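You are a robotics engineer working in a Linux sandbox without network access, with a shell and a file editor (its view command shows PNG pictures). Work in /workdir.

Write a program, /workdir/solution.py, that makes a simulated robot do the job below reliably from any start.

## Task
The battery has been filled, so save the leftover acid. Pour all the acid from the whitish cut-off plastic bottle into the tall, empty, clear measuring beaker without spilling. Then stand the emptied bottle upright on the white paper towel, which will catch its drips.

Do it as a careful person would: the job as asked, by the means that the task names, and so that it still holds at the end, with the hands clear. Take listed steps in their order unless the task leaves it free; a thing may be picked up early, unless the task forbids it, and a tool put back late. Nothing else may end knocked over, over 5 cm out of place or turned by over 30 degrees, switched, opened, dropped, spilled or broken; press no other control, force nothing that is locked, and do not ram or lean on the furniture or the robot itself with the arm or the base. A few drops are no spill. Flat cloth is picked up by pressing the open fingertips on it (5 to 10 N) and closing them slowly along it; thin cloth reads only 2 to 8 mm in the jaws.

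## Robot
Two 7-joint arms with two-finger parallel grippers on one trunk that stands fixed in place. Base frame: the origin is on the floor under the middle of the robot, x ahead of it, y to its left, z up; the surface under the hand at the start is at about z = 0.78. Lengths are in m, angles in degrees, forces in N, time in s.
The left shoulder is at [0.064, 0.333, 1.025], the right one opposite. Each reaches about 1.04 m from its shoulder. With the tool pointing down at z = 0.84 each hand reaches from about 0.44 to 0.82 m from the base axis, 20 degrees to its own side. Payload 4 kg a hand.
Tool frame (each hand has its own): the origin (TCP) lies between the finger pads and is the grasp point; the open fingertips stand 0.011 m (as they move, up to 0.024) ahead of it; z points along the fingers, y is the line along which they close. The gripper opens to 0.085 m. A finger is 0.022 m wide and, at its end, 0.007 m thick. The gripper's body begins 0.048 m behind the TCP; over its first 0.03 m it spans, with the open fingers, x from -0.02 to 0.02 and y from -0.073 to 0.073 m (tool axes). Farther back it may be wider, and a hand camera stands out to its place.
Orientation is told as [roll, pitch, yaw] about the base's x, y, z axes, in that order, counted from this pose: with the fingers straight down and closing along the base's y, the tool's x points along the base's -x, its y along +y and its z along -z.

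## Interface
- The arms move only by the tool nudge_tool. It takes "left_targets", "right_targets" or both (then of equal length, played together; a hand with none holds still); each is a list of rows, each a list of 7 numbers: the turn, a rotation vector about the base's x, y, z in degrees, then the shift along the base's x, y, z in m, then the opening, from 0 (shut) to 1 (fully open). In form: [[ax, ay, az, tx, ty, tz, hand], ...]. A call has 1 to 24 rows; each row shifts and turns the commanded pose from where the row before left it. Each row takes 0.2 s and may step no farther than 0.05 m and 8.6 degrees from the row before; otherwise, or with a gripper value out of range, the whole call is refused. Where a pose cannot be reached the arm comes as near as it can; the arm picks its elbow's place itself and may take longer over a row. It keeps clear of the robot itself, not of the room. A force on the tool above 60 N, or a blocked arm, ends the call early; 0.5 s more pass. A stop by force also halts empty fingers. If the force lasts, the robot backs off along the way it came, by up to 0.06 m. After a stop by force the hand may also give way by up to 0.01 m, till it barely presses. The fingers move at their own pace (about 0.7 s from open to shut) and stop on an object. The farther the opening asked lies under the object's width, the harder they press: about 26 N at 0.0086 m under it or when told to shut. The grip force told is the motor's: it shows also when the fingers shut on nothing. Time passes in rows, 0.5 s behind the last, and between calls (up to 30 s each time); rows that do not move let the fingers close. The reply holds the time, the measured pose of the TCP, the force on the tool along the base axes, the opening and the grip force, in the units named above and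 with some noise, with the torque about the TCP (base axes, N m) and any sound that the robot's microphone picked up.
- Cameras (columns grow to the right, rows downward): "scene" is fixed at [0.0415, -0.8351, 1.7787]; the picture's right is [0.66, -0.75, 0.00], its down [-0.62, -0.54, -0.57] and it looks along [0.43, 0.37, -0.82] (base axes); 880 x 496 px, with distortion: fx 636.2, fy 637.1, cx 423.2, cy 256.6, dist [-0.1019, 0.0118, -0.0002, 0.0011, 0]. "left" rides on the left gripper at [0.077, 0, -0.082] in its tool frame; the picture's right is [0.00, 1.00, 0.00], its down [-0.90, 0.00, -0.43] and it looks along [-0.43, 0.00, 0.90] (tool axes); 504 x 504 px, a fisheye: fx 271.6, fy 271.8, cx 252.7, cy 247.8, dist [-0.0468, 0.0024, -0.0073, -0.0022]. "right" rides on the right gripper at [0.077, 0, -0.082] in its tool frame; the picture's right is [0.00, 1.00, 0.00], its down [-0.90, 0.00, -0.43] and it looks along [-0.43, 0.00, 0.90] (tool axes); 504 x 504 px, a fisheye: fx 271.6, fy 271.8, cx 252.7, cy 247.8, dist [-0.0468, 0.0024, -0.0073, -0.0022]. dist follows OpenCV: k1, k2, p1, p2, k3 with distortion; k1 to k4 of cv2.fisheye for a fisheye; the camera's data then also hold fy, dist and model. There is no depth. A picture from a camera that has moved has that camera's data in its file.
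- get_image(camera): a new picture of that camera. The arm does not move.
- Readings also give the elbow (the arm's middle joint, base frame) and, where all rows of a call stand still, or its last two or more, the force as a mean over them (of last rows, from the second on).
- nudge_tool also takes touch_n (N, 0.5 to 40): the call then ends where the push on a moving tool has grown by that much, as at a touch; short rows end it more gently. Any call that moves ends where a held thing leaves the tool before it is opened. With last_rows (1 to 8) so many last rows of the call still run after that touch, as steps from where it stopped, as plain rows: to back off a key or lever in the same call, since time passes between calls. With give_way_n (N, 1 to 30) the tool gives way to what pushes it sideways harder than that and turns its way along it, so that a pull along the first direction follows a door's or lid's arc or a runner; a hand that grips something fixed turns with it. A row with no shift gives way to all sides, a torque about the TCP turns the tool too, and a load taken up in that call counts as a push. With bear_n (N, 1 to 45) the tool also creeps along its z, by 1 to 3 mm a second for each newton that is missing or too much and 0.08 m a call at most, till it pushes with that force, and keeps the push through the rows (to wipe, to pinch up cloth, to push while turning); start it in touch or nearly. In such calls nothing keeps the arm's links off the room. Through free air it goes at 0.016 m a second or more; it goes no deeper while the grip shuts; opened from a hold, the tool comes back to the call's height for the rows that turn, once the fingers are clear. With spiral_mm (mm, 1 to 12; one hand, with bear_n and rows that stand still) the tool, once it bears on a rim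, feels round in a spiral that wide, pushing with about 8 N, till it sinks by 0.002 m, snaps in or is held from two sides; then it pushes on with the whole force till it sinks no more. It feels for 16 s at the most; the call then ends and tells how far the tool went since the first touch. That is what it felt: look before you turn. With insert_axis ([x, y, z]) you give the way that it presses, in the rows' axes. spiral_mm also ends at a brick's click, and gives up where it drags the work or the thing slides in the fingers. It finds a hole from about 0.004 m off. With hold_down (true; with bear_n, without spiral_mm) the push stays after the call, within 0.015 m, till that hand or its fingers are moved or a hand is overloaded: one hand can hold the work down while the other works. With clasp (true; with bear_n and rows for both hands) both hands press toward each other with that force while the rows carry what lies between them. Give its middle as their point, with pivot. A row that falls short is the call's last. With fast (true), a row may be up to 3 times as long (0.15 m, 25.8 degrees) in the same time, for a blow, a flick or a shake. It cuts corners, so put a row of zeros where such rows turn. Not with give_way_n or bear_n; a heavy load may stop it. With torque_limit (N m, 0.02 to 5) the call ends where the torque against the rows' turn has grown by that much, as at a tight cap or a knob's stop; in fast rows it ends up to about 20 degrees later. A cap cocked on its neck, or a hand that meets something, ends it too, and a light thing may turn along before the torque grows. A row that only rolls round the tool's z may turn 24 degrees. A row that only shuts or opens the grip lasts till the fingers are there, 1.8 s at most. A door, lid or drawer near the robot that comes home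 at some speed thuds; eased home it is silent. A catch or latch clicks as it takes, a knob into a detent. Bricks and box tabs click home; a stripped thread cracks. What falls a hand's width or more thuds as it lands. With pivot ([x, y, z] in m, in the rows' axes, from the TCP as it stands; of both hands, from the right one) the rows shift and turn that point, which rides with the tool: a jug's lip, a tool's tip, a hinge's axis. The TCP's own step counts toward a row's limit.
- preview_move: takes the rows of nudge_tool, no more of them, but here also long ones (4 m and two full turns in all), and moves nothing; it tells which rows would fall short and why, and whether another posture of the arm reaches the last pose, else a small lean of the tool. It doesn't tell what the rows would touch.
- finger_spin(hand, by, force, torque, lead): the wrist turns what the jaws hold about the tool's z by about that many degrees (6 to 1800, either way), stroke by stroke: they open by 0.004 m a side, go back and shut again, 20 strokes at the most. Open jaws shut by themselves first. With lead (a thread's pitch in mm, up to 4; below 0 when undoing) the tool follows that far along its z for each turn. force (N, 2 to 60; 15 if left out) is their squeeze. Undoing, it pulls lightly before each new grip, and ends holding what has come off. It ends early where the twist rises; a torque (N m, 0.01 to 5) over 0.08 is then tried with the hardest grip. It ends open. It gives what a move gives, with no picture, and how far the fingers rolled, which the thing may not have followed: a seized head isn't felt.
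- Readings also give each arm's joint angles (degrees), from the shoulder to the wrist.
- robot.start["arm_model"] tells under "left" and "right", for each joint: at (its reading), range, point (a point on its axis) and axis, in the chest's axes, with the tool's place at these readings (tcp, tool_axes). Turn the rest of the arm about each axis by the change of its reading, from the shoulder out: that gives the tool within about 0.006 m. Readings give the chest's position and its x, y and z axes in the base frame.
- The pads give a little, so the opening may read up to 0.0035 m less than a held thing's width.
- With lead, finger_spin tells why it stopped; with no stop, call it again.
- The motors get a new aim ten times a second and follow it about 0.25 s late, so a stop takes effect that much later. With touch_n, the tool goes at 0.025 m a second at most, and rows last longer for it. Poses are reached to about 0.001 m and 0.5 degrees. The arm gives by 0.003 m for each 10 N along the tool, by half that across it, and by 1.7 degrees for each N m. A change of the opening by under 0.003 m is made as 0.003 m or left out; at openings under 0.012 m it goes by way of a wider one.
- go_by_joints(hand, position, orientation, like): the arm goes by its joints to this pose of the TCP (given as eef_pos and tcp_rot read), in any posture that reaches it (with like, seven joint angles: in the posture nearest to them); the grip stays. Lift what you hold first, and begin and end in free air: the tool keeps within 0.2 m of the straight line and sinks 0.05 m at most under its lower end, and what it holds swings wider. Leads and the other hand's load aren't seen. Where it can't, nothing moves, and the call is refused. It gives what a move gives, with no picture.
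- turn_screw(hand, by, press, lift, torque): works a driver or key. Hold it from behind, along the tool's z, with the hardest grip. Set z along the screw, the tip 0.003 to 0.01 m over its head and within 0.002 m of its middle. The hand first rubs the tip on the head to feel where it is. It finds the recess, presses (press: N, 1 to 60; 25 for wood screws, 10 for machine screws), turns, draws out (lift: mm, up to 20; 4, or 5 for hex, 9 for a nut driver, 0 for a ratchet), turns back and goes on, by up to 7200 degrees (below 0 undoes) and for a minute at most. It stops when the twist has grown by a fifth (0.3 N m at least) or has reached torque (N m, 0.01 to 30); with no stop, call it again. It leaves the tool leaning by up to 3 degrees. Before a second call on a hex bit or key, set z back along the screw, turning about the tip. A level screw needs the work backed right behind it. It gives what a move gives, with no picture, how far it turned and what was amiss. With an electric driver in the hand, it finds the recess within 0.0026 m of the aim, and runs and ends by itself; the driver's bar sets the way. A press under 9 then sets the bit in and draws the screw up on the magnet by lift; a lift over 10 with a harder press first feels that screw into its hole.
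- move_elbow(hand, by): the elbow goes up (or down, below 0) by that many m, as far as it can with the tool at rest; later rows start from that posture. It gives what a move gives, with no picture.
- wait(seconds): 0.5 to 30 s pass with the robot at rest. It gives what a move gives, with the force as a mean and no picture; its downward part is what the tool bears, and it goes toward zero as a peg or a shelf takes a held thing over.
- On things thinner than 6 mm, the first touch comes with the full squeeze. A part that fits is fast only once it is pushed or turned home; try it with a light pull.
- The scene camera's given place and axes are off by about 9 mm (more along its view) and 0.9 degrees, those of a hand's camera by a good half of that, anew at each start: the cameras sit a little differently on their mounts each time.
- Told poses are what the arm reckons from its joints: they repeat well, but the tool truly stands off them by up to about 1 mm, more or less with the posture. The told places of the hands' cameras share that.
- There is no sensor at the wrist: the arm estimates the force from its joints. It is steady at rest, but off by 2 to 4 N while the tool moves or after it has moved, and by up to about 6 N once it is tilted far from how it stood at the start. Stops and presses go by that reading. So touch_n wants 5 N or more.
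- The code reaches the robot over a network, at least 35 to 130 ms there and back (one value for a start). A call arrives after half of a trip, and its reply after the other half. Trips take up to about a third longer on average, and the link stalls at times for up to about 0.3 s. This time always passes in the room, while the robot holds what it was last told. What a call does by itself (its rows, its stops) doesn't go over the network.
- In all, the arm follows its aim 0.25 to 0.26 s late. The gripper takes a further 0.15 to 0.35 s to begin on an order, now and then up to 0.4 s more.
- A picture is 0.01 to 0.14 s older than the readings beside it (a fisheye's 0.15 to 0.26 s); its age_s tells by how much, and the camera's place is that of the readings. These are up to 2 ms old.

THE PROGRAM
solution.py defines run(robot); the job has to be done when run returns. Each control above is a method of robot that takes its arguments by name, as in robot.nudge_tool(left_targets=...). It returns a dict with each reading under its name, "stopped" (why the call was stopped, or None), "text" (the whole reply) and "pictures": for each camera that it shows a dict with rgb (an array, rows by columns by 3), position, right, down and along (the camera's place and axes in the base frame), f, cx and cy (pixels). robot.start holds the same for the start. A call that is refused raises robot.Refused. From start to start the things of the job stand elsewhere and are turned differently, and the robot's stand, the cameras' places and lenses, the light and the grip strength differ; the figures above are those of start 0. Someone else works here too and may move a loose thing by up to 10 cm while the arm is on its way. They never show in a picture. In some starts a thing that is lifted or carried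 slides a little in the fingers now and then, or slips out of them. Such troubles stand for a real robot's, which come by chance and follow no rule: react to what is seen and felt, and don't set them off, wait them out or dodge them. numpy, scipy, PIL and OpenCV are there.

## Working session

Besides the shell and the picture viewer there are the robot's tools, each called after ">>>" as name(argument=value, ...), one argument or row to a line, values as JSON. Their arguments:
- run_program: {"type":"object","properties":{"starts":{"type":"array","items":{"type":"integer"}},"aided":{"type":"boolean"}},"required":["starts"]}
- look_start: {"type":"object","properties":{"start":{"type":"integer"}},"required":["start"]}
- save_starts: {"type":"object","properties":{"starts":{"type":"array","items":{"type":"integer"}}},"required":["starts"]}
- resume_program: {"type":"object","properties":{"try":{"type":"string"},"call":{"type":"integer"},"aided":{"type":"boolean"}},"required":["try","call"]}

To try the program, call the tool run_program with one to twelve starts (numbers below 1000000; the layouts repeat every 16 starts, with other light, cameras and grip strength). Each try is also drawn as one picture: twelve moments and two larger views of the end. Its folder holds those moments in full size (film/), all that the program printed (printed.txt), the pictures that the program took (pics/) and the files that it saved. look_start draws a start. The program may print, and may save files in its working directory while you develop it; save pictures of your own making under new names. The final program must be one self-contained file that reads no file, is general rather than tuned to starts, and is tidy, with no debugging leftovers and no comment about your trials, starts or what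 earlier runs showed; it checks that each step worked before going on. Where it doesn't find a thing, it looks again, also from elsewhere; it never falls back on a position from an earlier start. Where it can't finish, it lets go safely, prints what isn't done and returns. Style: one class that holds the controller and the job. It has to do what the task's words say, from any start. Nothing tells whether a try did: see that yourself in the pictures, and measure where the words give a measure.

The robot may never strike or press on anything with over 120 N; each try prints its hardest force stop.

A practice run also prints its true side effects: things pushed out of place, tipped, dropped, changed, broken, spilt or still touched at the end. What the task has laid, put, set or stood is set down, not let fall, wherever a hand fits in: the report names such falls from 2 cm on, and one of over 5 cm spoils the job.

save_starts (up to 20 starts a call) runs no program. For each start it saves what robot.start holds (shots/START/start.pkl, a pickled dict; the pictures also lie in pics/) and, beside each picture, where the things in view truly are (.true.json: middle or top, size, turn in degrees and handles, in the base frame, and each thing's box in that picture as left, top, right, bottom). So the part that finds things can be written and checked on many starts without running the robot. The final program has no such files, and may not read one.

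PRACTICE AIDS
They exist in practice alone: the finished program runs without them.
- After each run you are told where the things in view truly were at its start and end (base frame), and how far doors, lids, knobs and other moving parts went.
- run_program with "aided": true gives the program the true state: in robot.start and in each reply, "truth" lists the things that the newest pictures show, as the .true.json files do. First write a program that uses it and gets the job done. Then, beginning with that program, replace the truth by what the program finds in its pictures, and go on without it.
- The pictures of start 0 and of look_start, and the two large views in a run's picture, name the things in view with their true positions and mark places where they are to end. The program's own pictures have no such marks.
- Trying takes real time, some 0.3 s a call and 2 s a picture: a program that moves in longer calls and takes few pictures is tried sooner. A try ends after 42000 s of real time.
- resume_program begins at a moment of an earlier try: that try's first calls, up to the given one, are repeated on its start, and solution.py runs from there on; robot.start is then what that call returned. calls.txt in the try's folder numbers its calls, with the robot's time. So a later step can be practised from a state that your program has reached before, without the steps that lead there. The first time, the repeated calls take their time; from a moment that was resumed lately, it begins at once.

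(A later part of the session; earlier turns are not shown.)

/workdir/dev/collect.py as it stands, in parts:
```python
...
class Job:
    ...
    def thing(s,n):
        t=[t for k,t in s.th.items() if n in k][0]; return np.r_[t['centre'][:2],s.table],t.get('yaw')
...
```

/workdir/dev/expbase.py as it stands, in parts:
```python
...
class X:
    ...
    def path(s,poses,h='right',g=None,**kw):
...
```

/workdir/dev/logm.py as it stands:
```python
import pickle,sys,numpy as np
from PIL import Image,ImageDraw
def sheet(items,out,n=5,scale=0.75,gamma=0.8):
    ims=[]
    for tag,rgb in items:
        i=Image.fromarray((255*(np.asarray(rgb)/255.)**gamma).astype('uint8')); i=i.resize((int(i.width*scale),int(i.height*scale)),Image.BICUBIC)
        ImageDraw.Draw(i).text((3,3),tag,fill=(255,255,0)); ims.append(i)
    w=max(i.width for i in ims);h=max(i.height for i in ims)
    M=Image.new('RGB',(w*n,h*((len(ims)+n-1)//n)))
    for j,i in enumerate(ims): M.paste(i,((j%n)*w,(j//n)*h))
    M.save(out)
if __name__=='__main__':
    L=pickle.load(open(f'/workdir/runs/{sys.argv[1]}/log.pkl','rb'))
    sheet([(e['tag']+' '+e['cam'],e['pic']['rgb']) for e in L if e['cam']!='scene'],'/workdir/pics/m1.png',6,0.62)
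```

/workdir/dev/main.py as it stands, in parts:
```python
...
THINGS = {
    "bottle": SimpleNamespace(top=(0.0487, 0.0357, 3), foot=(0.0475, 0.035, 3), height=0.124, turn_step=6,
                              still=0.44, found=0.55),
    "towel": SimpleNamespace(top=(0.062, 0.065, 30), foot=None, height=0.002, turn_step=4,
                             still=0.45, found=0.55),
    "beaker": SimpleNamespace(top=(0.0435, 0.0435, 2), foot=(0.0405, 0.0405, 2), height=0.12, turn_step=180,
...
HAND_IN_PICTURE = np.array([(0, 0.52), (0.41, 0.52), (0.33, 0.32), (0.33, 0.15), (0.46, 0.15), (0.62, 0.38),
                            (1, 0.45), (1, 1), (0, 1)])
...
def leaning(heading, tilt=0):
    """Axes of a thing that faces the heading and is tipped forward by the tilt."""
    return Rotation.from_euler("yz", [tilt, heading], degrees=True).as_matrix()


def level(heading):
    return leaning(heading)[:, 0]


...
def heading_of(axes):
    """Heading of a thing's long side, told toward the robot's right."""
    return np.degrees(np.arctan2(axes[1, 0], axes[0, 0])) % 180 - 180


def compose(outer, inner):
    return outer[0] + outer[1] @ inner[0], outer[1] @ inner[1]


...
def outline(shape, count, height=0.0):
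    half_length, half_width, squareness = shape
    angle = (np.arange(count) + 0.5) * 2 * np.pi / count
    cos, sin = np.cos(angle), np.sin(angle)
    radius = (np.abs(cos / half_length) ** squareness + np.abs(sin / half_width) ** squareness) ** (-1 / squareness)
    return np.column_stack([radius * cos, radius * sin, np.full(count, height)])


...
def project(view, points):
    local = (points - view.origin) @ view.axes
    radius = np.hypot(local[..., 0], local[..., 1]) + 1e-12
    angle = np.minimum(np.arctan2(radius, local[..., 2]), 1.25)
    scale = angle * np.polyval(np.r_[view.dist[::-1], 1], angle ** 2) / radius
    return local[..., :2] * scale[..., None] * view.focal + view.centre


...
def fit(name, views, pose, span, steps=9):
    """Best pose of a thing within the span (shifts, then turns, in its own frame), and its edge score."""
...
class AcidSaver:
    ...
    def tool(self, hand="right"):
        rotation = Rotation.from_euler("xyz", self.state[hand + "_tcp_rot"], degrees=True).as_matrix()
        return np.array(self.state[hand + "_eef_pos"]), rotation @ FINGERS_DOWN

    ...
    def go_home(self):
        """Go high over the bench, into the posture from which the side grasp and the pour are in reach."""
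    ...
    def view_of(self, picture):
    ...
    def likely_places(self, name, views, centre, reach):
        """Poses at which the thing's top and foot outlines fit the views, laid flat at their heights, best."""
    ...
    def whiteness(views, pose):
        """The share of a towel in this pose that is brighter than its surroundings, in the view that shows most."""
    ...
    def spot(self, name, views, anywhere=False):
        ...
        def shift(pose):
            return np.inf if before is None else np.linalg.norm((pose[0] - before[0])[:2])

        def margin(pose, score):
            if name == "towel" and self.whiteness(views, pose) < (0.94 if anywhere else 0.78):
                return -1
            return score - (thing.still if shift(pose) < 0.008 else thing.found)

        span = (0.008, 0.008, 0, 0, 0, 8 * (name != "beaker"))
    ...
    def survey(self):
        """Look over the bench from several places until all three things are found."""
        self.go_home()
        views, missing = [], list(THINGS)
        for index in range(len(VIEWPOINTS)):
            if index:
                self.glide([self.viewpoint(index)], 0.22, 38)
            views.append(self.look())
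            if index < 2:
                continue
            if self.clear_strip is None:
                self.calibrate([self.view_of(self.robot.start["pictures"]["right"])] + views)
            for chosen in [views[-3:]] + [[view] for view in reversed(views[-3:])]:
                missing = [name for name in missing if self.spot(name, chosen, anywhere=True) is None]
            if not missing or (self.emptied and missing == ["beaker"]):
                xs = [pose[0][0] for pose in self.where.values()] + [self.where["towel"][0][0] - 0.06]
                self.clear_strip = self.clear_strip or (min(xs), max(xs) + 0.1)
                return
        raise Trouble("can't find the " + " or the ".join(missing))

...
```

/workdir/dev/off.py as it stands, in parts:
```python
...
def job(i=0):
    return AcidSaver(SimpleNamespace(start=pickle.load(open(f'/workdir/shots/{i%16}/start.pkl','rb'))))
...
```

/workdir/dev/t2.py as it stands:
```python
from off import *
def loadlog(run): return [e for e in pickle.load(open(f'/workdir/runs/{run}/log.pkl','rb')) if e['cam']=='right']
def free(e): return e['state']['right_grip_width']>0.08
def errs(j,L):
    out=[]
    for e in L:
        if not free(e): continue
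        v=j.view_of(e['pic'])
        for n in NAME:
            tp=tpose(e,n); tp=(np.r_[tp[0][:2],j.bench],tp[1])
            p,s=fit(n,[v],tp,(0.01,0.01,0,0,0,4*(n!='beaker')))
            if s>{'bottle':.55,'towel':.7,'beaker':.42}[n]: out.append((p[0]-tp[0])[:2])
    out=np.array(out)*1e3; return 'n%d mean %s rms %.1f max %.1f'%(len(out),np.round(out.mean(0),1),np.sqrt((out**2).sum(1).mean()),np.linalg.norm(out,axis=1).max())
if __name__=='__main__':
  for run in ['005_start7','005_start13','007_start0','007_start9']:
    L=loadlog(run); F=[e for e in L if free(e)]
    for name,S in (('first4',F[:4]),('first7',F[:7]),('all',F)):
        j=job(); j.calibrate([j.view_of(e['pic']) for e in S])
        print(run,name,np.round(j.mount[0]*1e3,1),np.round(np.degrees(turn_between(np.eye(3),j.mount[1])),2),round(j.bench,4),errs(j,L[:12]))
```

```bash
cd /workdir/dev; cat > t21.py <<'EOF'
from t2 import *
import glob,os,multiprocessing as mp,collections
from logm import sheet
cv2.setNumThreads(1)
NEW=M.HAND_IN_PICTURE.copy()
OLD=np.array([(0, 0.7), (0.27, 0.7), (0.41, 0.5), (0.33, 0.32), (0.33, 0.15), (0.46, 0.15),(0.62, 0.38), (1, 0.45), (1, 1), (0, 1)])
def one(r):
    L=loadlog(r); out=r[4:]; ims=[]
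    for e,nx in zip(L[4:],L[5:]):
        if not e['tag'].startswith('keep_in'): continue
        j=job(); j.mount=e['mount']; j.bench=e['bench']; j.state=e['state']; j.held=e['held']; sc=[]
        T=L[-1]['where']['towel']; b=compose(j.tool(),j.held)
        d=b[1].T@(T[0]-b[0])
        if b[1][2,2]<0.99 or np.hypot(*d[:2])>0.1: continue
        for mask in (OLD,NEW):
            M.HAND_IN_PICTURE=mask; v=j.view_of(e['pic'])
            p,s=fit('towel',[v],T,(0.008,0.008,0,0,0,8)); sc+=[s,j.whiteness([v],p)]
        if abs(d[1])<0.005 and (abs(d[0])<0.005 or abs(d[0]-0.08)<0.004): out+=' [%2.0f %2.0f w%2.0f > %2.0f w%2.0f]'%(d[0]*1e3,*(np.array(sc)*100)); 
        else: continue
        im=np.array(e['pic']['rgb']).copy()
        m=(v.seen>0.5).astype(np.uint8); c,_=cv2.findContours(m,cv2.RETR_LIST,cv2.CHAIN_APPROX_NONE); cv2.drawContours(im,c,-1,(255,0,0),1)
        for q in project(v,T[0]+outline(THINGS['towel'].top,64)@T[1].T): cv2.circle(im,tuple(int(a) for a in q),1,(0,255,0),-1)
        ims.append((r+e['tag'],im))
    return out,ims
if __name__=='__main__':
    R=sorted(os.path.basename(d) for d in glob.glob('/workdir/runs/02[35]_*') if os.path.exists(d+'/log.pkl')); it=[]
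    with mp.Pool(2) as P:
        for o,ims in P.imap(one,R): print(o); it+=ims[:2]
    sheet(it[:8],'/workdir/pics/m1.png',4,0.72,0.8)
EOF
OMP_NUM_THREADS=1 python3 t21.py
```

```text
start32 [-0 49 w89 > 45 w93]
start33 [-1 56 w94 > 43 w96]
start34 [-2 44 w95 > 38 w97] [79 69 w96 > 69 w96] [ 1 47 w94 > 41 w97]
start35 [-2 44 w98 > 39 w97] [78 75 w98 > 75 w98] [-1 40 w98 > 36 w98]
start36 [-1 45 w86 > 46 w95]
start37 [-3 51 w99 > 42 w97] [-1 49 w98 > 41 w98]
start38 [-1 54 w99 > 44 w98]
start39 [-1 40 w90 > 33 w92] [79 67 w98 > 67 w98] [-1 41 w85 > 34 w93]
start40 [ 1 52 w93 > 41 w96]
start41 [ 4 36 w84 > 38 w94]
start42 [-0 49 w99 > 44 w99]
start43 [-1 46 w92 > 44 w97]
start44 [-1 38 w77 > 36 w93] [79 58 w96 > 57 w96] [ 2 43 w87 > 35 w94]
start45 [-3 44 w89 > 40 w98] [-1 51 w88 > 47 w98]
start46 [ 1 47 w96 > 40 w100]
start47 [-2 49 w87 > 45 w99]
start48 [-2 41 w89 > 40 w98] [79 70 w96 > 70 w96] [ 1 42 w88 > 42 w98]
start49 [-1 47 w91 > 40 w96]
start50 [-0 46 w88 > 56 w97]
start51 [-2 55 w95 > 45 w95]
start52 [-1 37 w80 > 39 w97] [80 63 w96 > 63 w96] [ 0 38 w80 > 42 w97]
start53 [-0 44 w85 > 46 w96] [80 64 w97 > 64 w97] [-2 41 w84 > 43 w96]
```

View /workdir/pics/m1.png

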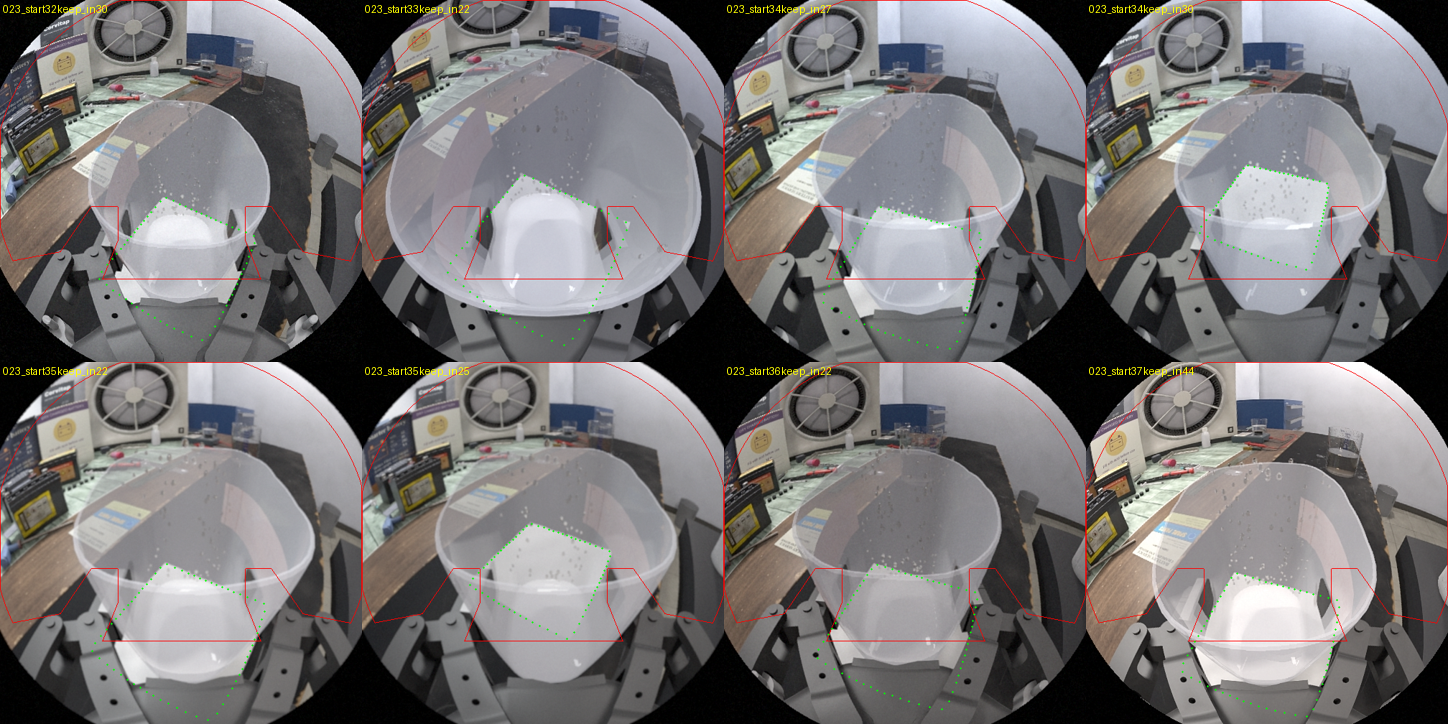

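```bash
cd /workdir/dev; python3 - <<'EOF'
s=open('main.py').read()
old="""                             still=0.45, found=0.55),"""
assert s.count(old)==1; s=s.replace(old,"""                             still=0.4, found=0.55),""")
open('main.py','w').write(s)
EOF
cp main.py main_v6.py
cat > exp2.py <<'EOF'

class Dev(Dev):
    def fake(s,name):
        if not hasattr(s,'rng'):
            s.rng=np.random.default_rng(int(np.asarray(s.robot.start['pictures']['right']['rgb']).sum())%100000); s.faked=set()
        if name in s.faked: return
        s.faked.add(name)
        for _ in range(500):
            d=s.rng.uniform(0.04,0.10)*level(s.rng.uniform(0,360)); p=s.where[name][0]+d
            others=[w[0] for n,w in s.where.items() if n!=name and not(n=='bottle' and name=='towel')]
            if 0.32<p[0]<0.52 and all(np.linalg.norm(p-o)>0.14 for o in others): break
        else: return
        s.where[name]=p,leaning(heading_of(s.where[name][1])+s.rng.uniform(-15,15))
        print('FAKE',name,np.round(d[:2],3),end=' ')
    def pick_up(s): s.fake('bottle'); super().pick_up()
    def pour(s): s.fake('beaker'); super().pour()
    def stand_on_towel(s): s.fake('towel'); super().stand_on_towel()
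EOF
cat main.py tail.py exp2.py > ../solution.py; python3 -c "import ast;ast.parse(open('/workdir/solution.py').read())"
```

```text
(no output)
```

>>> run_program(
  starts=[44,49,52,39,34,45],
  aided=true,
)

```text
start 44: the program ran to its end; ended at 179 s after 121 calls; force stops 0; side effects: none; picture: runs/026_start44/film.png
truly, at the start (base frame, m): cut-off plastic bottle middle [0.343, -0.316, 0.843], turned 91.0 degrees; tall measuring beaker middle [0.463, -0.433, 0.84], turned 19.0 degrees; white paper towel middle [0.38, -0.08, 0.781], its own corners [[0.318, -0.015, 0.783], [0.318, -0.145, 0.784], [0.442, -0.145, 0.78], [0.442, -0.016, 0.782]], 100% lying open; white business card middle [0.568, -0.143, 0.78], turned 0.0 degrees; blue and yellow business card middle [0.568, -0.199, 0.78], turned 0.0 degrees; blue T-handle wrench middle [0.664, -0.067, 0.786], turned -114.0 degrees; open motorcycle battery middle [0.711, -0.103, 0.824], turned -91.0 degrees
truly, at the end (base frame, m): cut-off plastic bottle middle [0.376, -0.076, 0.843], turned 120.0 degrees; tall measuring beaker middle [0.463, -0.433, 0.84], turned 19.0 degrees; white paper towel middle [0.38, -0.08, 0.781], its own corners [[0.318, -0.015, 0.783], [0.318, -0.145, 0.784], [0.442, -0.145, 0.78], [0.442, -0.016, 0.782]], 100% lying open; tarnished steel ruler middle [0.618, -0.45, 0.781], turned -91.0 degrees; wide syringe plunger middle [0.7, -0.409, 0.788], slid to -0.0 (shut 0.0, open 0.042); bright steel ruler middle [0.698, -0.431, 0.78], turned 172.0 degrees; blue and yellow business card middle [0.568, -0.199, 0.78], turned 0.0 degrees; wide syringe middle [0.733, -0.411, 0.787], turned -4.0 degrees; wallet flap middle [0.636, 0.372, 0.795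], turned to -0.0 degrees (shut 0.0, open 178.0); voltmeter clip middle [0.622, -0.62, 0.785], turned 5.0 degrees; voltmeter clip jaw middle [0.621, -0.63, 0.785], turned to -0.0 degrees (shut 0.0, open 27.0); black wallet middle [0.636, 0.372, 0.788], turned -115.0 degrees; red precision screwdriver middle [0.753, -0.37, 0.787], turned -158.0 degrees; chrome tweezers middle [0.753, -0.437, 0.785], turned 0.0 degrees; white business card middle [0.568, -0.143, 0.78], turned 0.0 degrees; tweezers arm middle [0.758, -0.443, 0.785], turned to -0.0 degrees (shut 0.0, open 5.0)
truly, parts that move: wallet flap turns from 0 (shut) to 178 (open) degrees: -0 at the start, -0 to -0 on the way, -0 at the end; wide syringe plunger slides from 0 (shut) to 42 (open) mm: -0 at the start, -0 to -0 on the way, -0 at the end; voltmeter clip jaw turns from 0 (shut) to 27 (open) degrees: -0 at the start, -0 to -0 on the way, -0 at the end; voltmeter dial turns from 0 (shut) to 55 (open) degrees: 0 at the start, 0 to 0 on the way, 0 at the end; tweezers arm turns from 0 (shut) to 5 (open) degrees: -0 at the start, -0 to -0 on the way, -0 at the end
cal [ 5.8  3.5 -6.8] 0.781 [3 bot 0.83/0.35  e0] [3 tow 0.00/0.54 LOST] [3 bea 0.60/0.21  e1] [3 tow 0.00/0.57 LOST] [3 tow 0.00/0.56 LOST] [3 tow 0.84/0.57  e2] FAKE bottle [-0.018 -0.076] plan True [4 bot 0.90/0.46 d78 e0] plan True grip 66.8/26.1N <8 SLID 0.76 [ 4.  -2.5] -0.8> FAKE beaker [-0.033 -0.025] plan [-90, 1] [10 bea 0.41/0.19 d42 e1] plan [-90, 1] stream False grip 67.2/21.1N grip 68.0/12.8N FAKE towel [ 0.058 -0.047] plan [-70, 0] [24 tow 0.25/0.38 LOST e76] [27 tow 0.15/0.50 LOST e76] down z0.8426   MOVED 128.7 cut-off p [0.437, -0.126, 0.86] [0.434, -0.123, 0.843] 110.0 113.0
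[31 bot 0.74/0.31 d7 e0] [31 tow 0.82/0.38 d75 e1] plan True grip 68.7/8.7N <35 SLID 0.54 [ 5.5 -1.3] -1.8> plan [-60, 0] [39 tow 0.39/0.33 LOST e1] down z0.8425   MOVED 173.5 cut-off p [0.377, -0.077, 0.861] [0.376, -0.076, 0.843] 120.0 120.0
Done: the acid is in the beaker and the bottle stands on the towel.
t 173.5

start 49: the program ran to its end; ended at 191 s after 126 calls; force stops 0; side effects: none; picture: runs/026_start49/film.png
truly, at the start (base frame, m): cut-off plastic bottle middle [0.441, -0.401, 0.843], turned -80.0 degrees; tall measuring beaker middle [0.405, -0.596, 0.84], turned -117.0 degrees; white paper towel middle [0.38, -0.08, 0.781], its own corners [[0.318, -0.015, 0.783], [0.318, -0.145, 0.784], [0.442, -0.145, 0.78], [0.442, -0.016, 0.782]], 100% lying open; white business card middle [0.568, -0.143, 0.78], turned 0.0 degrees; blue and yellow business card middle [0.568, -0.199, 0.78], turned 0.0 degrees; open motorcycle battery middle [0.711, -0.103, 0.824], turned -91.0 degrees; blue T-handle wrench middle [0.664, -0.067, 0.786], turned -114.0 degrees
truly, at the end (base frame, m): cut-off plastic bottle middle [0.38, -0.08, 0.843], turned -60.0 degrees; tall measuring beaker middle [0.405, -0.596, 0.84], turned -117.0 degrees; white paper towel middle [0.38, -0.08, 0.781], its own corners [[0.318, -0.015, 0.783], [0.318, -0.145, 0.783], [0.442, -0.145, 0.78], [0.442, -0.015, 0.782]], 100% lying open; voltmeter clip middle [0.622, -0.62, 0.785], turned 5.0 degrees; voltmeter clip jaw middle [0.621, -0.63, 0.785], turned to -0.0 degrees (shut 0.0, open 27.0); red test probe middle [0.639, -0.673, 0.788], turned -8.0 degrees; black meter lead middle [0.551, -0.772, 0.783]; tarnished steel ruler middle [0.618, -0.45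, 0.781], turned -91.0 degrees; wallet flap middle [0.636, 0.372, 0.795], turned to -0.0 degrees (shut 0.0, open 178.0); black wallet middle [0.636, 0.372, 0.788], turned -115.0 degrees; voltmeter dial middle [0.652, -0.76, 0.815], turned to 0.0 degrees (shut 0.0, open 55.0); red flux brush middle [0.651, 0.496, 0.793], turned -37.0 degrees; red probe lead middle [0.553, -0.83, 0.782]; red flux brush middle [0.66, 0.523, 0.793], turned -36.0 degrees; white glue tube cap middle [0.727, 0.317, 0.795], turned -105.0 degrees; needle voltmeter middle [0.678, -0.76, 0.797], turned -90.0 degrees
truly, parts that move: wallet flap turns from 0 (shut) to 178 (open) degrees: -0 at the start, -0 to -0 on the way, -0 at the end; voltmeter clip jaw turns from 0 (shut) to 27 (open) degrees: -0 at the start, -0 to -0 on the way, -0 at the end; voltmeter dial turns from 0 (shut) to 55 (open) degrees: 0 at the start, 0 to 0 on the way, 0 at the end; wide syringe plunger slides from 0 (shut) to 42 (open) mm: -0 at the start, -0 to -0 on the way, -0 at the end; tweezers arm turns from 0 (shut) to 5 (open) degrees: -0 at the start, -0 to -0 on the way, -0 at the end
cal [ 6.1  1.9 -5.2] 0.7798 [3 bot 0.79/0.32  e0] [3 tow 0.00/0.53 LOST] [3 bea 0.65/0.18  e1] [3 tow 0.00/0.56 LOST] [3 tow 0.00/0.56 LOST] [3 tow 0.84/0.58  e1] FAKE bottle [-0.008  0.046] plan True [4 bot 0.85/0.38 d47 e0] plan True grip 66.2/35.9N <8 SLID 0.77 [ 4.3 -1.5] -0.8> FAKE beaker [-0.024 -0.094] plan [-98, 1] <10 SLID 0.83 [ 0.9 -1.5] -2.6> [10 bea 0.13/0.20 LOST e96] [11 bea 0.65/0.20 d95 e1] plan [-98, 1] stream False grip 67.3/27.0N grip 68.0/13.0N FAKE towel [-0.053 -0.082] plan [-80, 0] [25 tow 0.20/0.31 LOST e97] <26 SLID 0.71 [-4.2  5.5] -4.2> [28 tow 0.14/0.67 LOST e97] down z0.8428   MOVED 137.0 cut-off p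 [0.327, -0.161, 0.86] [0.327, -0.161, 0.843] -80.0 -80.0
[32 tow 0.77/0.38 d98 e0] plan True [33 bea 0.32/0.17 d2 e3] grip 68.8/7.5N plan [-60, 0] <40 0.46/0.48> <41 0.47/0.48> [41 tow 0.36/0.33 LOST e0] <46 0.47/0.50> <47 0.47/0.48> down z0.8421   MOVED 185.2 cut-off p [0.38, -0.08, 0.857] [0.38, -0.08, 0.843] -61.0 -60.0
Done: the acid is in the beaker and the bottle stands on the towel.
t 185.2

start 52: the program ran to its end; ended at 133 s after 90 calls; force stops 0; side effects: none; picture: runs/026_start52/film.png
truly, at the start (base frame, m): cut-off plastic bottle middle [0.299, -0.313, 0.843], turned -78.0 degrees; tall measuring beaker middle [0.467, -0.456, 0.84], turned -143.0 degrees; white paper towel middle [0.38, -0.13, 0.781], its own corners [[0.318, -0.065, 0.783], [0.318, -0.195, 0.784], [0.442, -0.195, 0.78], [0.442, -0.066, 0.782]], 100% lying open; blue T-handle wrench middle [0.664, -0.117, 0.786], turned -114.0 degrees; white business card middle [0.568, -0.193, 0.78], turned 0.0 degrees; open motorcycle battery middle [0.711, -0.153, 0.824], turned -91.0 degrees
truly, at the end (base frame, m): cut-off plastic bottle middle [0.381, -0.129, 0.843], turned -70.0 degrees; tall measuring beaker middle [0.467, -0.456, 0.84], turned -143.0 degrees; white paper towel middle [0.38, -0.13, 0.781], its own corners [[0.318, -0.065, 0.783], [0.318, -0.195, 0.784], [0.442, -0.195, 0.78], [0.442, -0.066, 0.782]], 100% lying open; tarnished steel ruler middle [0.618, -0.5, 0.781], turned -91.0 degrees; blue and yellow business card middle [0.568, -0.249, 0.78], turned 0.0 degrees; wide syringe plunger middle [0.7, -0.459, 0.788], slid to -0.0 (shut 0.0, open 0.042); bright steel ruler middle [0.698, -0.481, 0.78], turned 172.0 degrees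; wide syringe middle [0.733, -0.461, 0.787], turned -4.0 degrees; wallet flap middle [0.636, 0.322, 0.795], turned to -0.0 degrees (shut 0.0, open 178.0); red precision screwdriver middle [0.753, -0.42, 0.787], turned -158.0 degrees; white business card middle [0.568, -0.193, 0.78], turned 0.0 degrees; black wallet middle [0.636, 0.322, 0.788], turned -115.0 degrees; voltmeter clip middle [0.622, -0.67, 0.785], turned 5.0 degrees; red flux brush middle [0.651, 0.446, 0.793], turned -37.0 degrees; voltmeter clip jaw middle [0.621, -0.68, 0.785], turned to -0.0 degrees (shut 0.0, open 27.0); chrome tweezers middle [0.753, -0.487, 0.785], turned 0.0 degrees
truly, parts that move: wallet flap turns from 0 (shut) to 178 (open) degrees: -0 at the start, -0 to -0 on the way, -0 at the end; voltmeter clip jaw turns from 0 (shut) to 27 (open) degrees: -0 at the start, -0 to -0 on the way, -0 at the end; wide syringe plunger slides from 0 (shut) to 42 (open) mm: -0 at the start, -0 to -0 on the way, -0 at the end; tweezers arm turns from 0 (shut) to 5 (open) degrees: -0 at the start, -0 to -0 on the way, -0 at the end
cal [ -1.1   2.4 -11.5] 0.7789 [3 bot 0.82/0.37  e1] [3 tow 0.78/0.50  e1] [3 bea 0.56/0.13  e1] FAKE bottle [ 0.031 -0.092] plan True [4 bot 0.86/0.47 d97 e2] plan True grip 67.7/18.3N FAKE beaker [ 0.013 -0.093] plan [-82, 1] [10 bea 0.00/0.27 LOST e92] [11 bea 0.47/0.27 d91 e1] plan [-82, 1] stream False grip 68.0/11.5N grip 68.8/6.1N FAKE towel [-0.045  0.041] plan [-60, 0] [25 tow 0.60/0.38 d60 e2] plan [-70, 0] [27 tow 0.38/0.42 LOST e2] [30 tow 0.59/0.36 d1 e1] down z0.8354   MOVED 128.0 cut-off p [0.38, -0.13, 0.857] [0.381, -0.129, 0.843] -70.0 -70.0
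Done: the acid is in the beaker and the bottle stands on the towel.
t 128.0

start 39: the program ran to its end; ended at 232 s after 147 calls; force stops 0; side effects: none; picture: runs/026_start39/film.png
truly, at the start (base frame, m): cut-off plastic bottle middle [0.295, -0.271, 0.843], turned 176.0 degrees; tall measuring beaker middle [0.242, -0.451, 0.84], turned 134.0 degrees; white paper towel middle [0.33, -0.08, 0.781], its own corners [[0.268, -0.015, 0.783], [0.268, -0.145, 0.784], [0.392, -0.145, 0.78], [0.392, -0.016, 0.782]], 100% lying open; white business card middle [0.518, -0.143, 0.78], turned 0.0 degrees; open motorcycle battery middle [0.661, -0.103, 0.824], turned -91.0 degrees; blue T-handle wrench middle [0.614, -0.067, 0.786], turned -114.0 degrees; blue and yellow business card middle [0.518, -0.199, 0.78], turned 0.0 degrees
truly, at the end (base frame, m): cut-off plastic bottle middle [0.329, -0.08, 0.843], turned 120.0 degrees; tall measuring beaker middle [0.242, -0.451, 0.84], turned 134.0 degrees; white paper towel middle [0.33, -0.08, 0.781], its own corners [[0.268, -0.015, 0.783], [0.268, -0.145, 0.784], [0.392, -0.145, 0.78], [0.392, -0.015, 0.782]], 100% lying open; wallet flap middle [0.586, 0.372, 0.795], turned to -0.0 degrees (shut 0.0, open 178.0); black wallet middle [0.586, 0.372, 0.788], turned -115.0 degrees; red flux brush middle [0.601, 0.496, 0.793], turned -37.0 degrees; dark green tea tin middle [0.744, 0.491, 0.868], turned -90.0 degrees; yellow glue tube middle [0.683, 0.346, 0.789], turned -105.0 degrees; red flux brush middle [0.61, 0.523, 0.793], turned -36.0 degrees; black-lead clip middle [0.702, 0.326, 0.785], turned 102.0 degrees; black-lead clip jaw middle [0.712, 0.326, 0.785], turned to -0.0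 degrees (shut 0.0, open 27.0); red-lead clip middle [0.723, 0.326, 0.785], turned 113.0 degrees; tarnished steel ruler middle [0.568, -0.45, 0.781], turned -91.0 degrees; broken polystyrene block middle [0.789, 0.482, 0.848], turned -100.0 degrees; red-lead clip jaw middle [0.733, 0.329, 0.785], turned to -0.0 degrees (shut 0.0, open 27.0)
truly, parts that move: wallet flap turns from 0 (shut) to 178 (open) degrees: -0 at the start, -0 to -0 on the way, -0 at the end; black-lead clip jaw turns from 0 (shut) to 27 (open) degrees: -0 at the start, -0 to -0 on the way, -0 at the end; red-lead clip jaw turns from 0 (shut) to 27 (open) degrees: -0 at the start, -0 to -0 on the way, -0 at the end; wide syringe plunger slides from 0 (shut) to 42 (open) mm: -0 at the start, -0 to -0 on the way, -0 at the end; voltmeter clip jaw turns from 0 (shut) to 27 (open) degrees: -0 at the start, -0 to -0 on the way, -0 at the end; voltmeter dial turns from 0 (shut) to 55 (open) degrees: 0 at the start, 0 to 0 on the way, 0 at the end
cal [-1.8  0.6 -1.7] 0.7802 [3 bot 0.86/0.21  e1] [3 tow 0.00/0.55 LOST] [3 bea 0.58/0.16  e1] [3 tow 0.00/0.57 LOST] [3 tow 0.00/0.59 LOST] [3 tow 0.91/0.60  e1] FAKE bottle [ 0.056 -0.06 ] plan [-13, -85, 0.0] [4 bot 0.81/0.30 d83 e2] plan [-1, -85, 0.0] grip 68.3/23.7N down z0.8849 plan True grip 67.1/22.6N FAKE beaker [0.084 0.007] plan [-82, 1] [15 bea 0.52/0.19 d83 e2] plan [-106, 1] <19 SLID 0.79 [ 3.4 -1.7] -0.5> stream False grip 67.1/21.9N grip 68.3/11.4N FAKE towel [0.071 0.035] plan [-50, 0] [29 tow 0.17/0.33 LOST e79] [32 tow 0.20/0.65 LOST e79] down z0.8427   MOVED 166.1 cut-off p [0.399, -0.043, 0.86] [0.396, -0.042, 0.843] 130.0 131.0
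[36 tow 0.81/0.48 d79 e1] plan None plan [-51, -65, 0.0] [37 bea 0.00/0.06 LOST e1] grip 69.4/11.2N down z0.8844 plan True [42 bea 0.36/0.23 d3 e2] grip 68.6/7.9N plan [-60, 0] [49 tow 0.41/0.39 d1 e1] down z0.8426   MOVED 226.4 cut-off p [0.329, -0.08, 0.858] [0.329, -0.08, 0.843] 120.0 120.0
Done: the acid is in the beaker and the bottle stands on the towel.
t 226.4

start 34: the program ran to its end; ended at 186 s after 113 calls; force stops 0; side effects: none; picture: runs/026_start34/film.png
truly, at the start (base frame, m): cut-off plastic bottle middle [0.416, -0.447, 0.843], turned 25.0 degrees; tall measuring beaker middle [0.336, -0.674, 0.84], turned -48.0 degrees; white paper towel middle [0.38, -0.18, 0.781], its own corners [[0.318, -0.115, 0.783], [0.318, -0.245, 0.784], [0.442, -0.245, 0.78], [0.442, -0.116, 0.782]], 100% lying open; blue T-handle wrench middle [0.664, -0.167, 0.786], turned -114.0 degrees; white business card middle [0.568, -0.243, 0.78], turned 0.0 degrees
truly, at the end (base frame, m): cut-off plastic bottle middle [0.379, -0.178, 0.843], turned 109.0 degrees; tall measuring beaker middle [0.336, -0.674, 0.84], turned -48.0 degrees; white paper towel middle [0.38, -0.18, 0.781], its own corners [[0.318, -0.115, 0.782], [0.318, -0.244, 0.784], [0.442, -0.245, 0.78], [0.442, -0.116, 0.783]], 100% lying open; red flux brush middle [0.651, 0.396, 0.793], turned -37.0 degrees; wallet flap middle [0.636, 0.272, 0.795], turned to -0.0 degrees (shut 0.0, open 178.0); red flux brush middle [0.66, 0.423, 0.793], turned -36.0 degrees; black wallet middle [0.636, 0.272, 0.788], turned -115.0 degrees; voltmeter clip middle [0.622, -0.72, 0.785], turned 5.0 degrees; voltmeter clip jaw middle [0.621, -0.73, 0.785], turned to -0.0 degrees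 (shut 0.0, open 27.0); tarnished steel ruler middle [0.618, -0.55, 0.781], turned -91.0 degrees; black meter lead middle [0.551, -0.872, 0.783]; dark green tea tin middle [0.794, 0.391, 0.868], turned -90.0 degrees; red test probe middle [0.639, -0.773, 0.788], turned -8.0 degrees
truly, parts that move: wallet flap turns from 0 (shut) to 178 (open) degrees: -0 at the start, -0 to -0 on the way, -0 at the end; voltmeter clip jaw turns from 0 (shut) to 27 (open) degrees: -0 at the start, -0 to -0 on the way, -0 at the end; wide syringe plunger slides from 0 (shut) to 42 (open) mm: -0 at the start, -0 to -0 on the way, -0 at the end; tweezers arm turns from 0 (shut) to 5 (open) degrees: -0 at the start, -0 to -0 on the way, -0 at the end; thin syringe plunger slides from 0 (shut) to 57 (open) mm: -0 at the start, -0 to -0 on the way, -0 at the end; voltmeter dial turns from 0 (shut) to 55 (open) degrees: 0 at the start, 0 to 0 on the way, 0 at the end
cal [-4.3  0.9  3.7] 0.7792 [3 bot 0.84/0.33  e1] [3 tow 0.90/0.48  e2] [3 bea 0.57/0.15  e2] FAKE bottle [0.027 0.043] plan [15, -85, 0.0] [4 bot 0.78/0.40 d50 e1] plan [-156, -95, 0.0] grip 67.7/35.8N <7 SLID 0.72 [-0.7 -3.3] -1.4> down z0.8852   MOVED 61.8 cut-off p [0.416, -0.446, 0.854] [0.417, -0.446, 0.843] 85.0 85.0
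plan True grip 66.6/32.6N FAKE beaker [0.064 0.053] plan [-98, 1] <15 SLID 0.78 [ 3.2 -1.4] -0.3> [15 bea 0.45/0.26 d81 e2] plan [-106, 1] stream False grip 67.3/27.1N grip 68.0/15.9N FAKE towel [ 0.026 -0.032] plan [-80, 0] [29 tow 0.19/0.34 LOST e43] [32 tow 0.65/0.45 d43 e1] plan [-70, 0] [34 tow 0.36/0.38 LOST e1] down z0.8423   MOVED 180.6 cut-off p [0.379, -0.178, 0.859] [0.379, -0.178, 0.843] 110.0 109.0
Done: the acid is in the beaker and the bottle stands on the towel.
t 180.6

start 45: the program ran to its end; ended at 229 s after 147 calls; force stops 0; side effects: none; picture: runs/026_start45/film.png
truly, at the start (base frame, m): cut-off plastic bottle middle [0.411, -0.394, 0.843], turned 82.0 degrees; tall measuring beaker middle [0.288, -0.459, 0.84], turned 172.0 degrees; white paper towel middle [0.38, -0.18, 0.781], its own corners [[0.318, -0.115, 0.783], [0.318, -0.245, 0.784], [0.442, -0.245, 0.78], [0.442, -0.116, 0.782]], 100% lying open; blue T-handle wrench middle [0.664, -0.167, 0.786], turned -114.0 degrees; white business card middle [0.568, -0.242, 0.78], turned 1.0 degrees; blue and yellow business card middle [0.568, -0.298, 0.78], turned 1.0 degrees; open motorcycle battery middle [0.711, -0.202, 0.824], turned -91.0 degrees; tarnished steel ruler middle [0.618, -0.55, 0.781], turned -91.0 degrees
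truly, at the end (base frame, m): cut-off plastic bottle middle [0.379, -0.176, 0.843], turned 101.0 degrees; tall measuring beaker middle [0.288, -0.459, 0.84], turned 172.0 degrees; white paper towel middle [0.38, -0.18, 0.781], its own corners [[0.318, -0.115, 0.783], [0.318, -0.245, 0.784], [0.442, -0.245, 0.78], [0.442, -0.116, 0.782]], 100% lying open; red flux brush middle [0.651, 0.396, 0.793], turned -37.0 degrees; wallet flap middle [0.636, 0.272, 0.795], turned to -0.0 degrees (shut 0.0, open 178.0); red flux brush middle [0.66, 0.423, 0.793], turned -36.0 degrees; black wallet middle [0.636, 0.272, 0.788], turned -115.0 degrees; dark green tea tin middle [0.794, 0.391, 0.868], turned -90.0 degrees; blue and yellow business card middle [0.568, -0.298, 0.78], turned 1.0 degrees
truly, parts that move: wallet flap turns from 0 (shut) to 178 (open) degrees: -0 at the start, -0 to -0 on the way, -0 at the end; voltmeter clip jaw turns from 0 (shut) to 27 (open) degrees: -0 at the start, -0 to -0 on the way, -0 at the end; wide syringe plunger slides from 0 (shut) to 42 (open) mm: -0 at the start, -0 to -0 on the way, -0 at the end; voltmeter dial turns from 0 (shut) to 55 (open) degrees: 0 at the start, 0 to 0 on the way, 0 at the end
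cal [1.3 3.8 1. ] 0.78 [3 bot 0.81/0.22  e0] [3 tow 0.88/0.51  e1] [3 bea 0.56/0.18  e1] FAKE bottle [ 0.046 -0.008] plan [-111, -85, 0.0] [4 bot 0.79/0.31 d47 e1] plan True grip 66.8/32.6N <8 SLID 0.79 [ 3.6 -1. ] -0.3> FAKE beaker [ 0.033 -0.069] plan [-98, 1] [10 bea 0.00/0.28 LOST e76] [11 bea 0.00/0.17 LOST e76] Starting over: the beaker is not where it was
down z0.8429   MOVED 64.2 cut-off p [0.36, -0.256, 0.897] [0.364, -0.228, 0.843] 82.0 82.0
[14 tow 0.61/0.63 LOST e1] [14 bea 0.55/0.18 d77 e1] [14 tow 0.00/0.61 LOST e1] [14 tow 0.00/0.72 LOST e1] [14 tow 0.73/0.60 LOST e1] [15 tow 0.00/0.52 LOST e1] [15 tow 0.00/0.60 LOST e1] plan True grip 66.8/33.5N plan [-98, 1] stream False grip 67.6/23.5N grip 68.4/12.7N FAKE towel [ 0.097 -0.021] plan [-80, 0] down z0.8414   MOVED 189.5 cut-off p [0.478, -0.199, 0.859] [0.478, -0.199, 0.843] 100.0 100.0
plan True grip 69.1/8.5N plan [-80, 0] <51 SLID 0.60 [ 3.4 -1.1] -0.4> down z0.8432   MOVED 224.2 cut-off p [0.379, -0.176, 0.859] [0.379, -0.176, 0.843] 101.0 101.0
Done: the acid is in the beaker and the bottle stands on the towel.
t 224.2
```

```bash
cd /workdir/dev; cat > t22.py <<'EOF'
from t2 import *
from logm import sheet
it=[]
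for r,idx in (('026_start44',(24,27)),('026_start49',(25,28)),('026_start39',(29,32)),('026_start34',(29,32)),('026_start45',(12,13,14))):
    L=loadlog(r)
    for i in idx:
        e=L[i]; j=job(); j.mount=e['mount']; j.bench=e['bench']; j.state=e['state']; j.held=e['held']; j.where=dict(e['where'])
        T=L[-1]['where']['towel']; v=j.view_of(e['pic'])
        p,s=fit('towel',[v],T,(0.008,0.008,0,0,0,8))
        pl=j.likely_places('towel',[v],j.where['towel'][0][:2],(0.11,0.11))
        F=[fit('towel',[v],q,(0.008,0.008,0,0,0,8)) for q in pl]
        print(r,e['tag'],'true %.2f w%.2f'%(s,j.whiteness([v],p)),['%.0fmm %.2f w%.2f'%(1e3*np.linalg.norm(q[0]-T[0]),s,j.whiteness([v],q)) for q,s in F])
        im=np.array(e['pic']['rgb']).copy()
        m=(v.seen>0.5).astype(np.uint8); c,_=cv2.findContours(m,cv2.RETR_LIST,cv2.CHAIN_APPROX_NONE); cv2.drawContours(im,c,-1,(255,0,0),1)
        for q in project(v,T[0]+outline(THINGS['towel'].top,64)@T[1].T): cv2.circle(im,tuple(int(a) for a in q),1,(0,255,0),-1)
        it.append((r+e['tag'],im))
sheet(it,'/workdir/pics/m1.png',4,0.72,0.8)
EOF
python3 t22.py
```

```text
026_start44 keep_in24 true 0.13 w0.00 ['185mm 0.38 w0.75', '187mm 0.28 w0.03', '175mm 0.38 w0.34', '61mm 0.38 w0.79', '164mm 0.25 w0.09', '165mm 0.36 w0.31']
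026_start44 keep_in27 true 0.50 w0.73 ['186mm 0.31 w0.80', '193mm 0.30 w0.73', '175mm 0.32 w0.48', '1mm 0.50 w0.73', '109mm 0.26 w0.11', '146mm 0.21 w0.00']
026_start49 keep_in25 true 0.18 w0.00 ['214mm 0.31 w0.41', '163mm 0.31 w0.16', '154mm 0.28 w0.11', '154mm 0.26 w0.17', '214mm 0.31 w0.41', '130mm 0.29 w0.45']
026_start49 keep_in28 true 0.67 w0.73 ['0mm 0.67 w0.73', '47mm 0.43 w0.51', '132mm 0.24 w0.00', '68mm 0.34 w0.63', '29mm 0.46 w0.60', '128mm 0.31 w0.05']
026_start39 keep_in29 true 0.35 w0.00 ['137mm 0.29 w0.27', '169mm 0.26 w0.27', '87mm 0.30 w0.17', '177mm 0.25 w0.52', '113mm 0.33 w0.03', '137mm 0.27 w0.23']
026_start39 keep_in32 true 0.65 w0.73 ['0mm 0.65 w0.73', '18mm 0.39 w0.72', '75mm 0.27 w0.38', '23mm 0.30 w0.59', '71mm 0.24 w0.34', '34mm 0.34 w0.78']
026_start34 keep_in29 true 0.30 w0.00 ['135mm 0.34 w0.15', '131mm 0.29 w0.12', '144mm 0.34 w0.08', '131mm 0.29 w0.11', '147mm 0.30 w0.65', '130mm 0.24 w0.13']
026_start34 keep_in32 true 0.65 w0.98 ['0mm 0.65 w0.98', '25mm 0.45 w0.89', '51mm 0.27 w0.64', '44mm 0.29 w0.70', '131mm 0.24 w0.00', '44mm 0.31 w0.71']
026_start45 survey12 true 0.73 w0.52 ['2mm 0.73 w0.52', '34mm 0.45 w0.91', '34mm 0.43 w0.96', '22mm 0.46 w0.45', '5mm 0.56 w0.46', '74mm 0.32 w0.35']
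026_start45 survey13 true 0.41 w1.00 ['72mm 0.48 w0.31', '28mm 0.52 w0.96', '84mm 0.36 w0.28', '95mm 0.30 w0.22', '81mm 0.39 w0.28', '8mm 0.47 w1.00']
026_start45 survey14 true 0.51 w0.24 ['17mm 0.58 w0.20', '32mm 0.52 w0.92', '3mm 0.51 w0.24', '39mm 0.49 w0.13', '54mm 0.39 w0.82', '94mm 0.40 w0.28']
```

View /workdir/pics/m1.png

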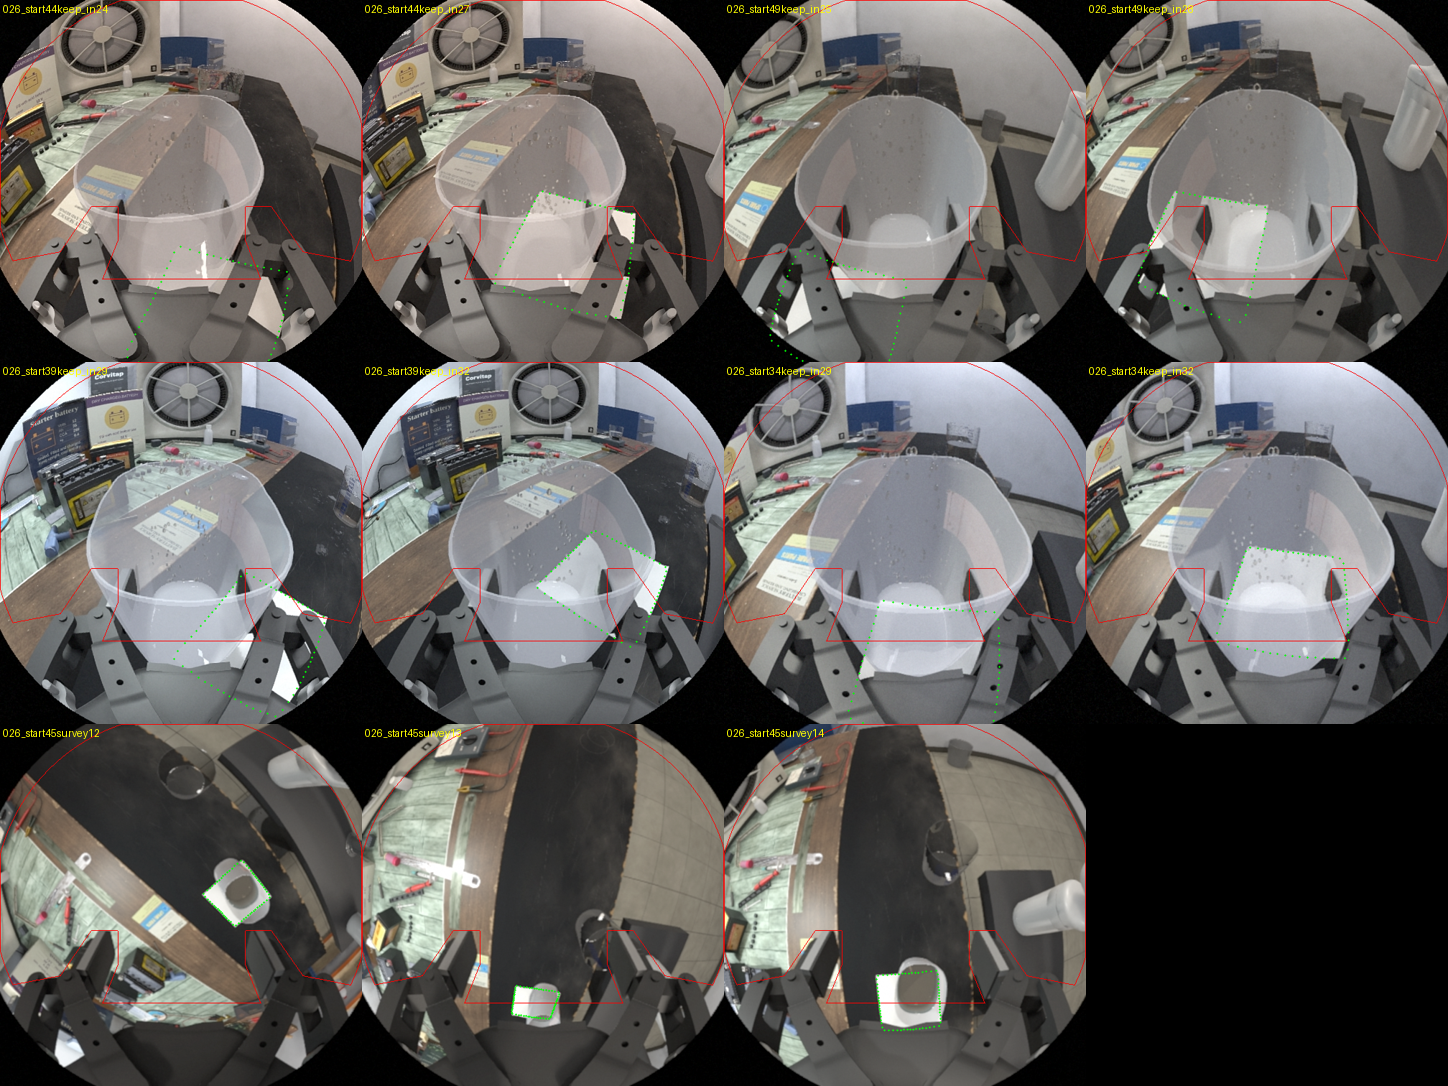

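```bash
cd /workdir/dev; python3 - <<'EOF'
s=open('main.py').read()
old="""            if name == "towel" and self.whiteness(views, pose) < (0.94 if anywhere else 0.78):
                return -1
            return score - (thing.still if shift(pose) < 0.008 else thing.found)
"""
new="""            still = shift(pose) < 0.008
            if name == "towel" and self.whiteness(views, pose) < (0.94 if anywhere and not still else 0.68):
                return -1
            return score - (thing.still if still else thing.found)
"""
assert old in s; s=s.replace(old,new)
old='''        """Look over the bench from several places until all three things are found."""
        self.go_home()
        views, missing = [], list(THINGS)
'''
new='''        """Look over the bench from several places until the things are found.

        One that has been seen before and that the next step doesn't need may stay hidden.
        """
        self.go_home()
        views, missing = [], list(THINGS)
        spare = {"beaker" if self.emptied else "towel"} & set(self.where)
'''
assert old in s; s=s.replace(old,new)
old="""            if not missing or (self.emptied and missing == ["beaker"]):
"""
new="""            if set(missing) <= spare:
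"""
assert old in s; s=s.replace(old,new)
open('main.py','w').write(s)
EOF
cp main.py main_v7.py; cat main.py tail.py exp2.py > ../solution.py; python3 -c "import ast;ast.parse(open('/workdir/solution.py').read())"
```

```text
(no output)
```

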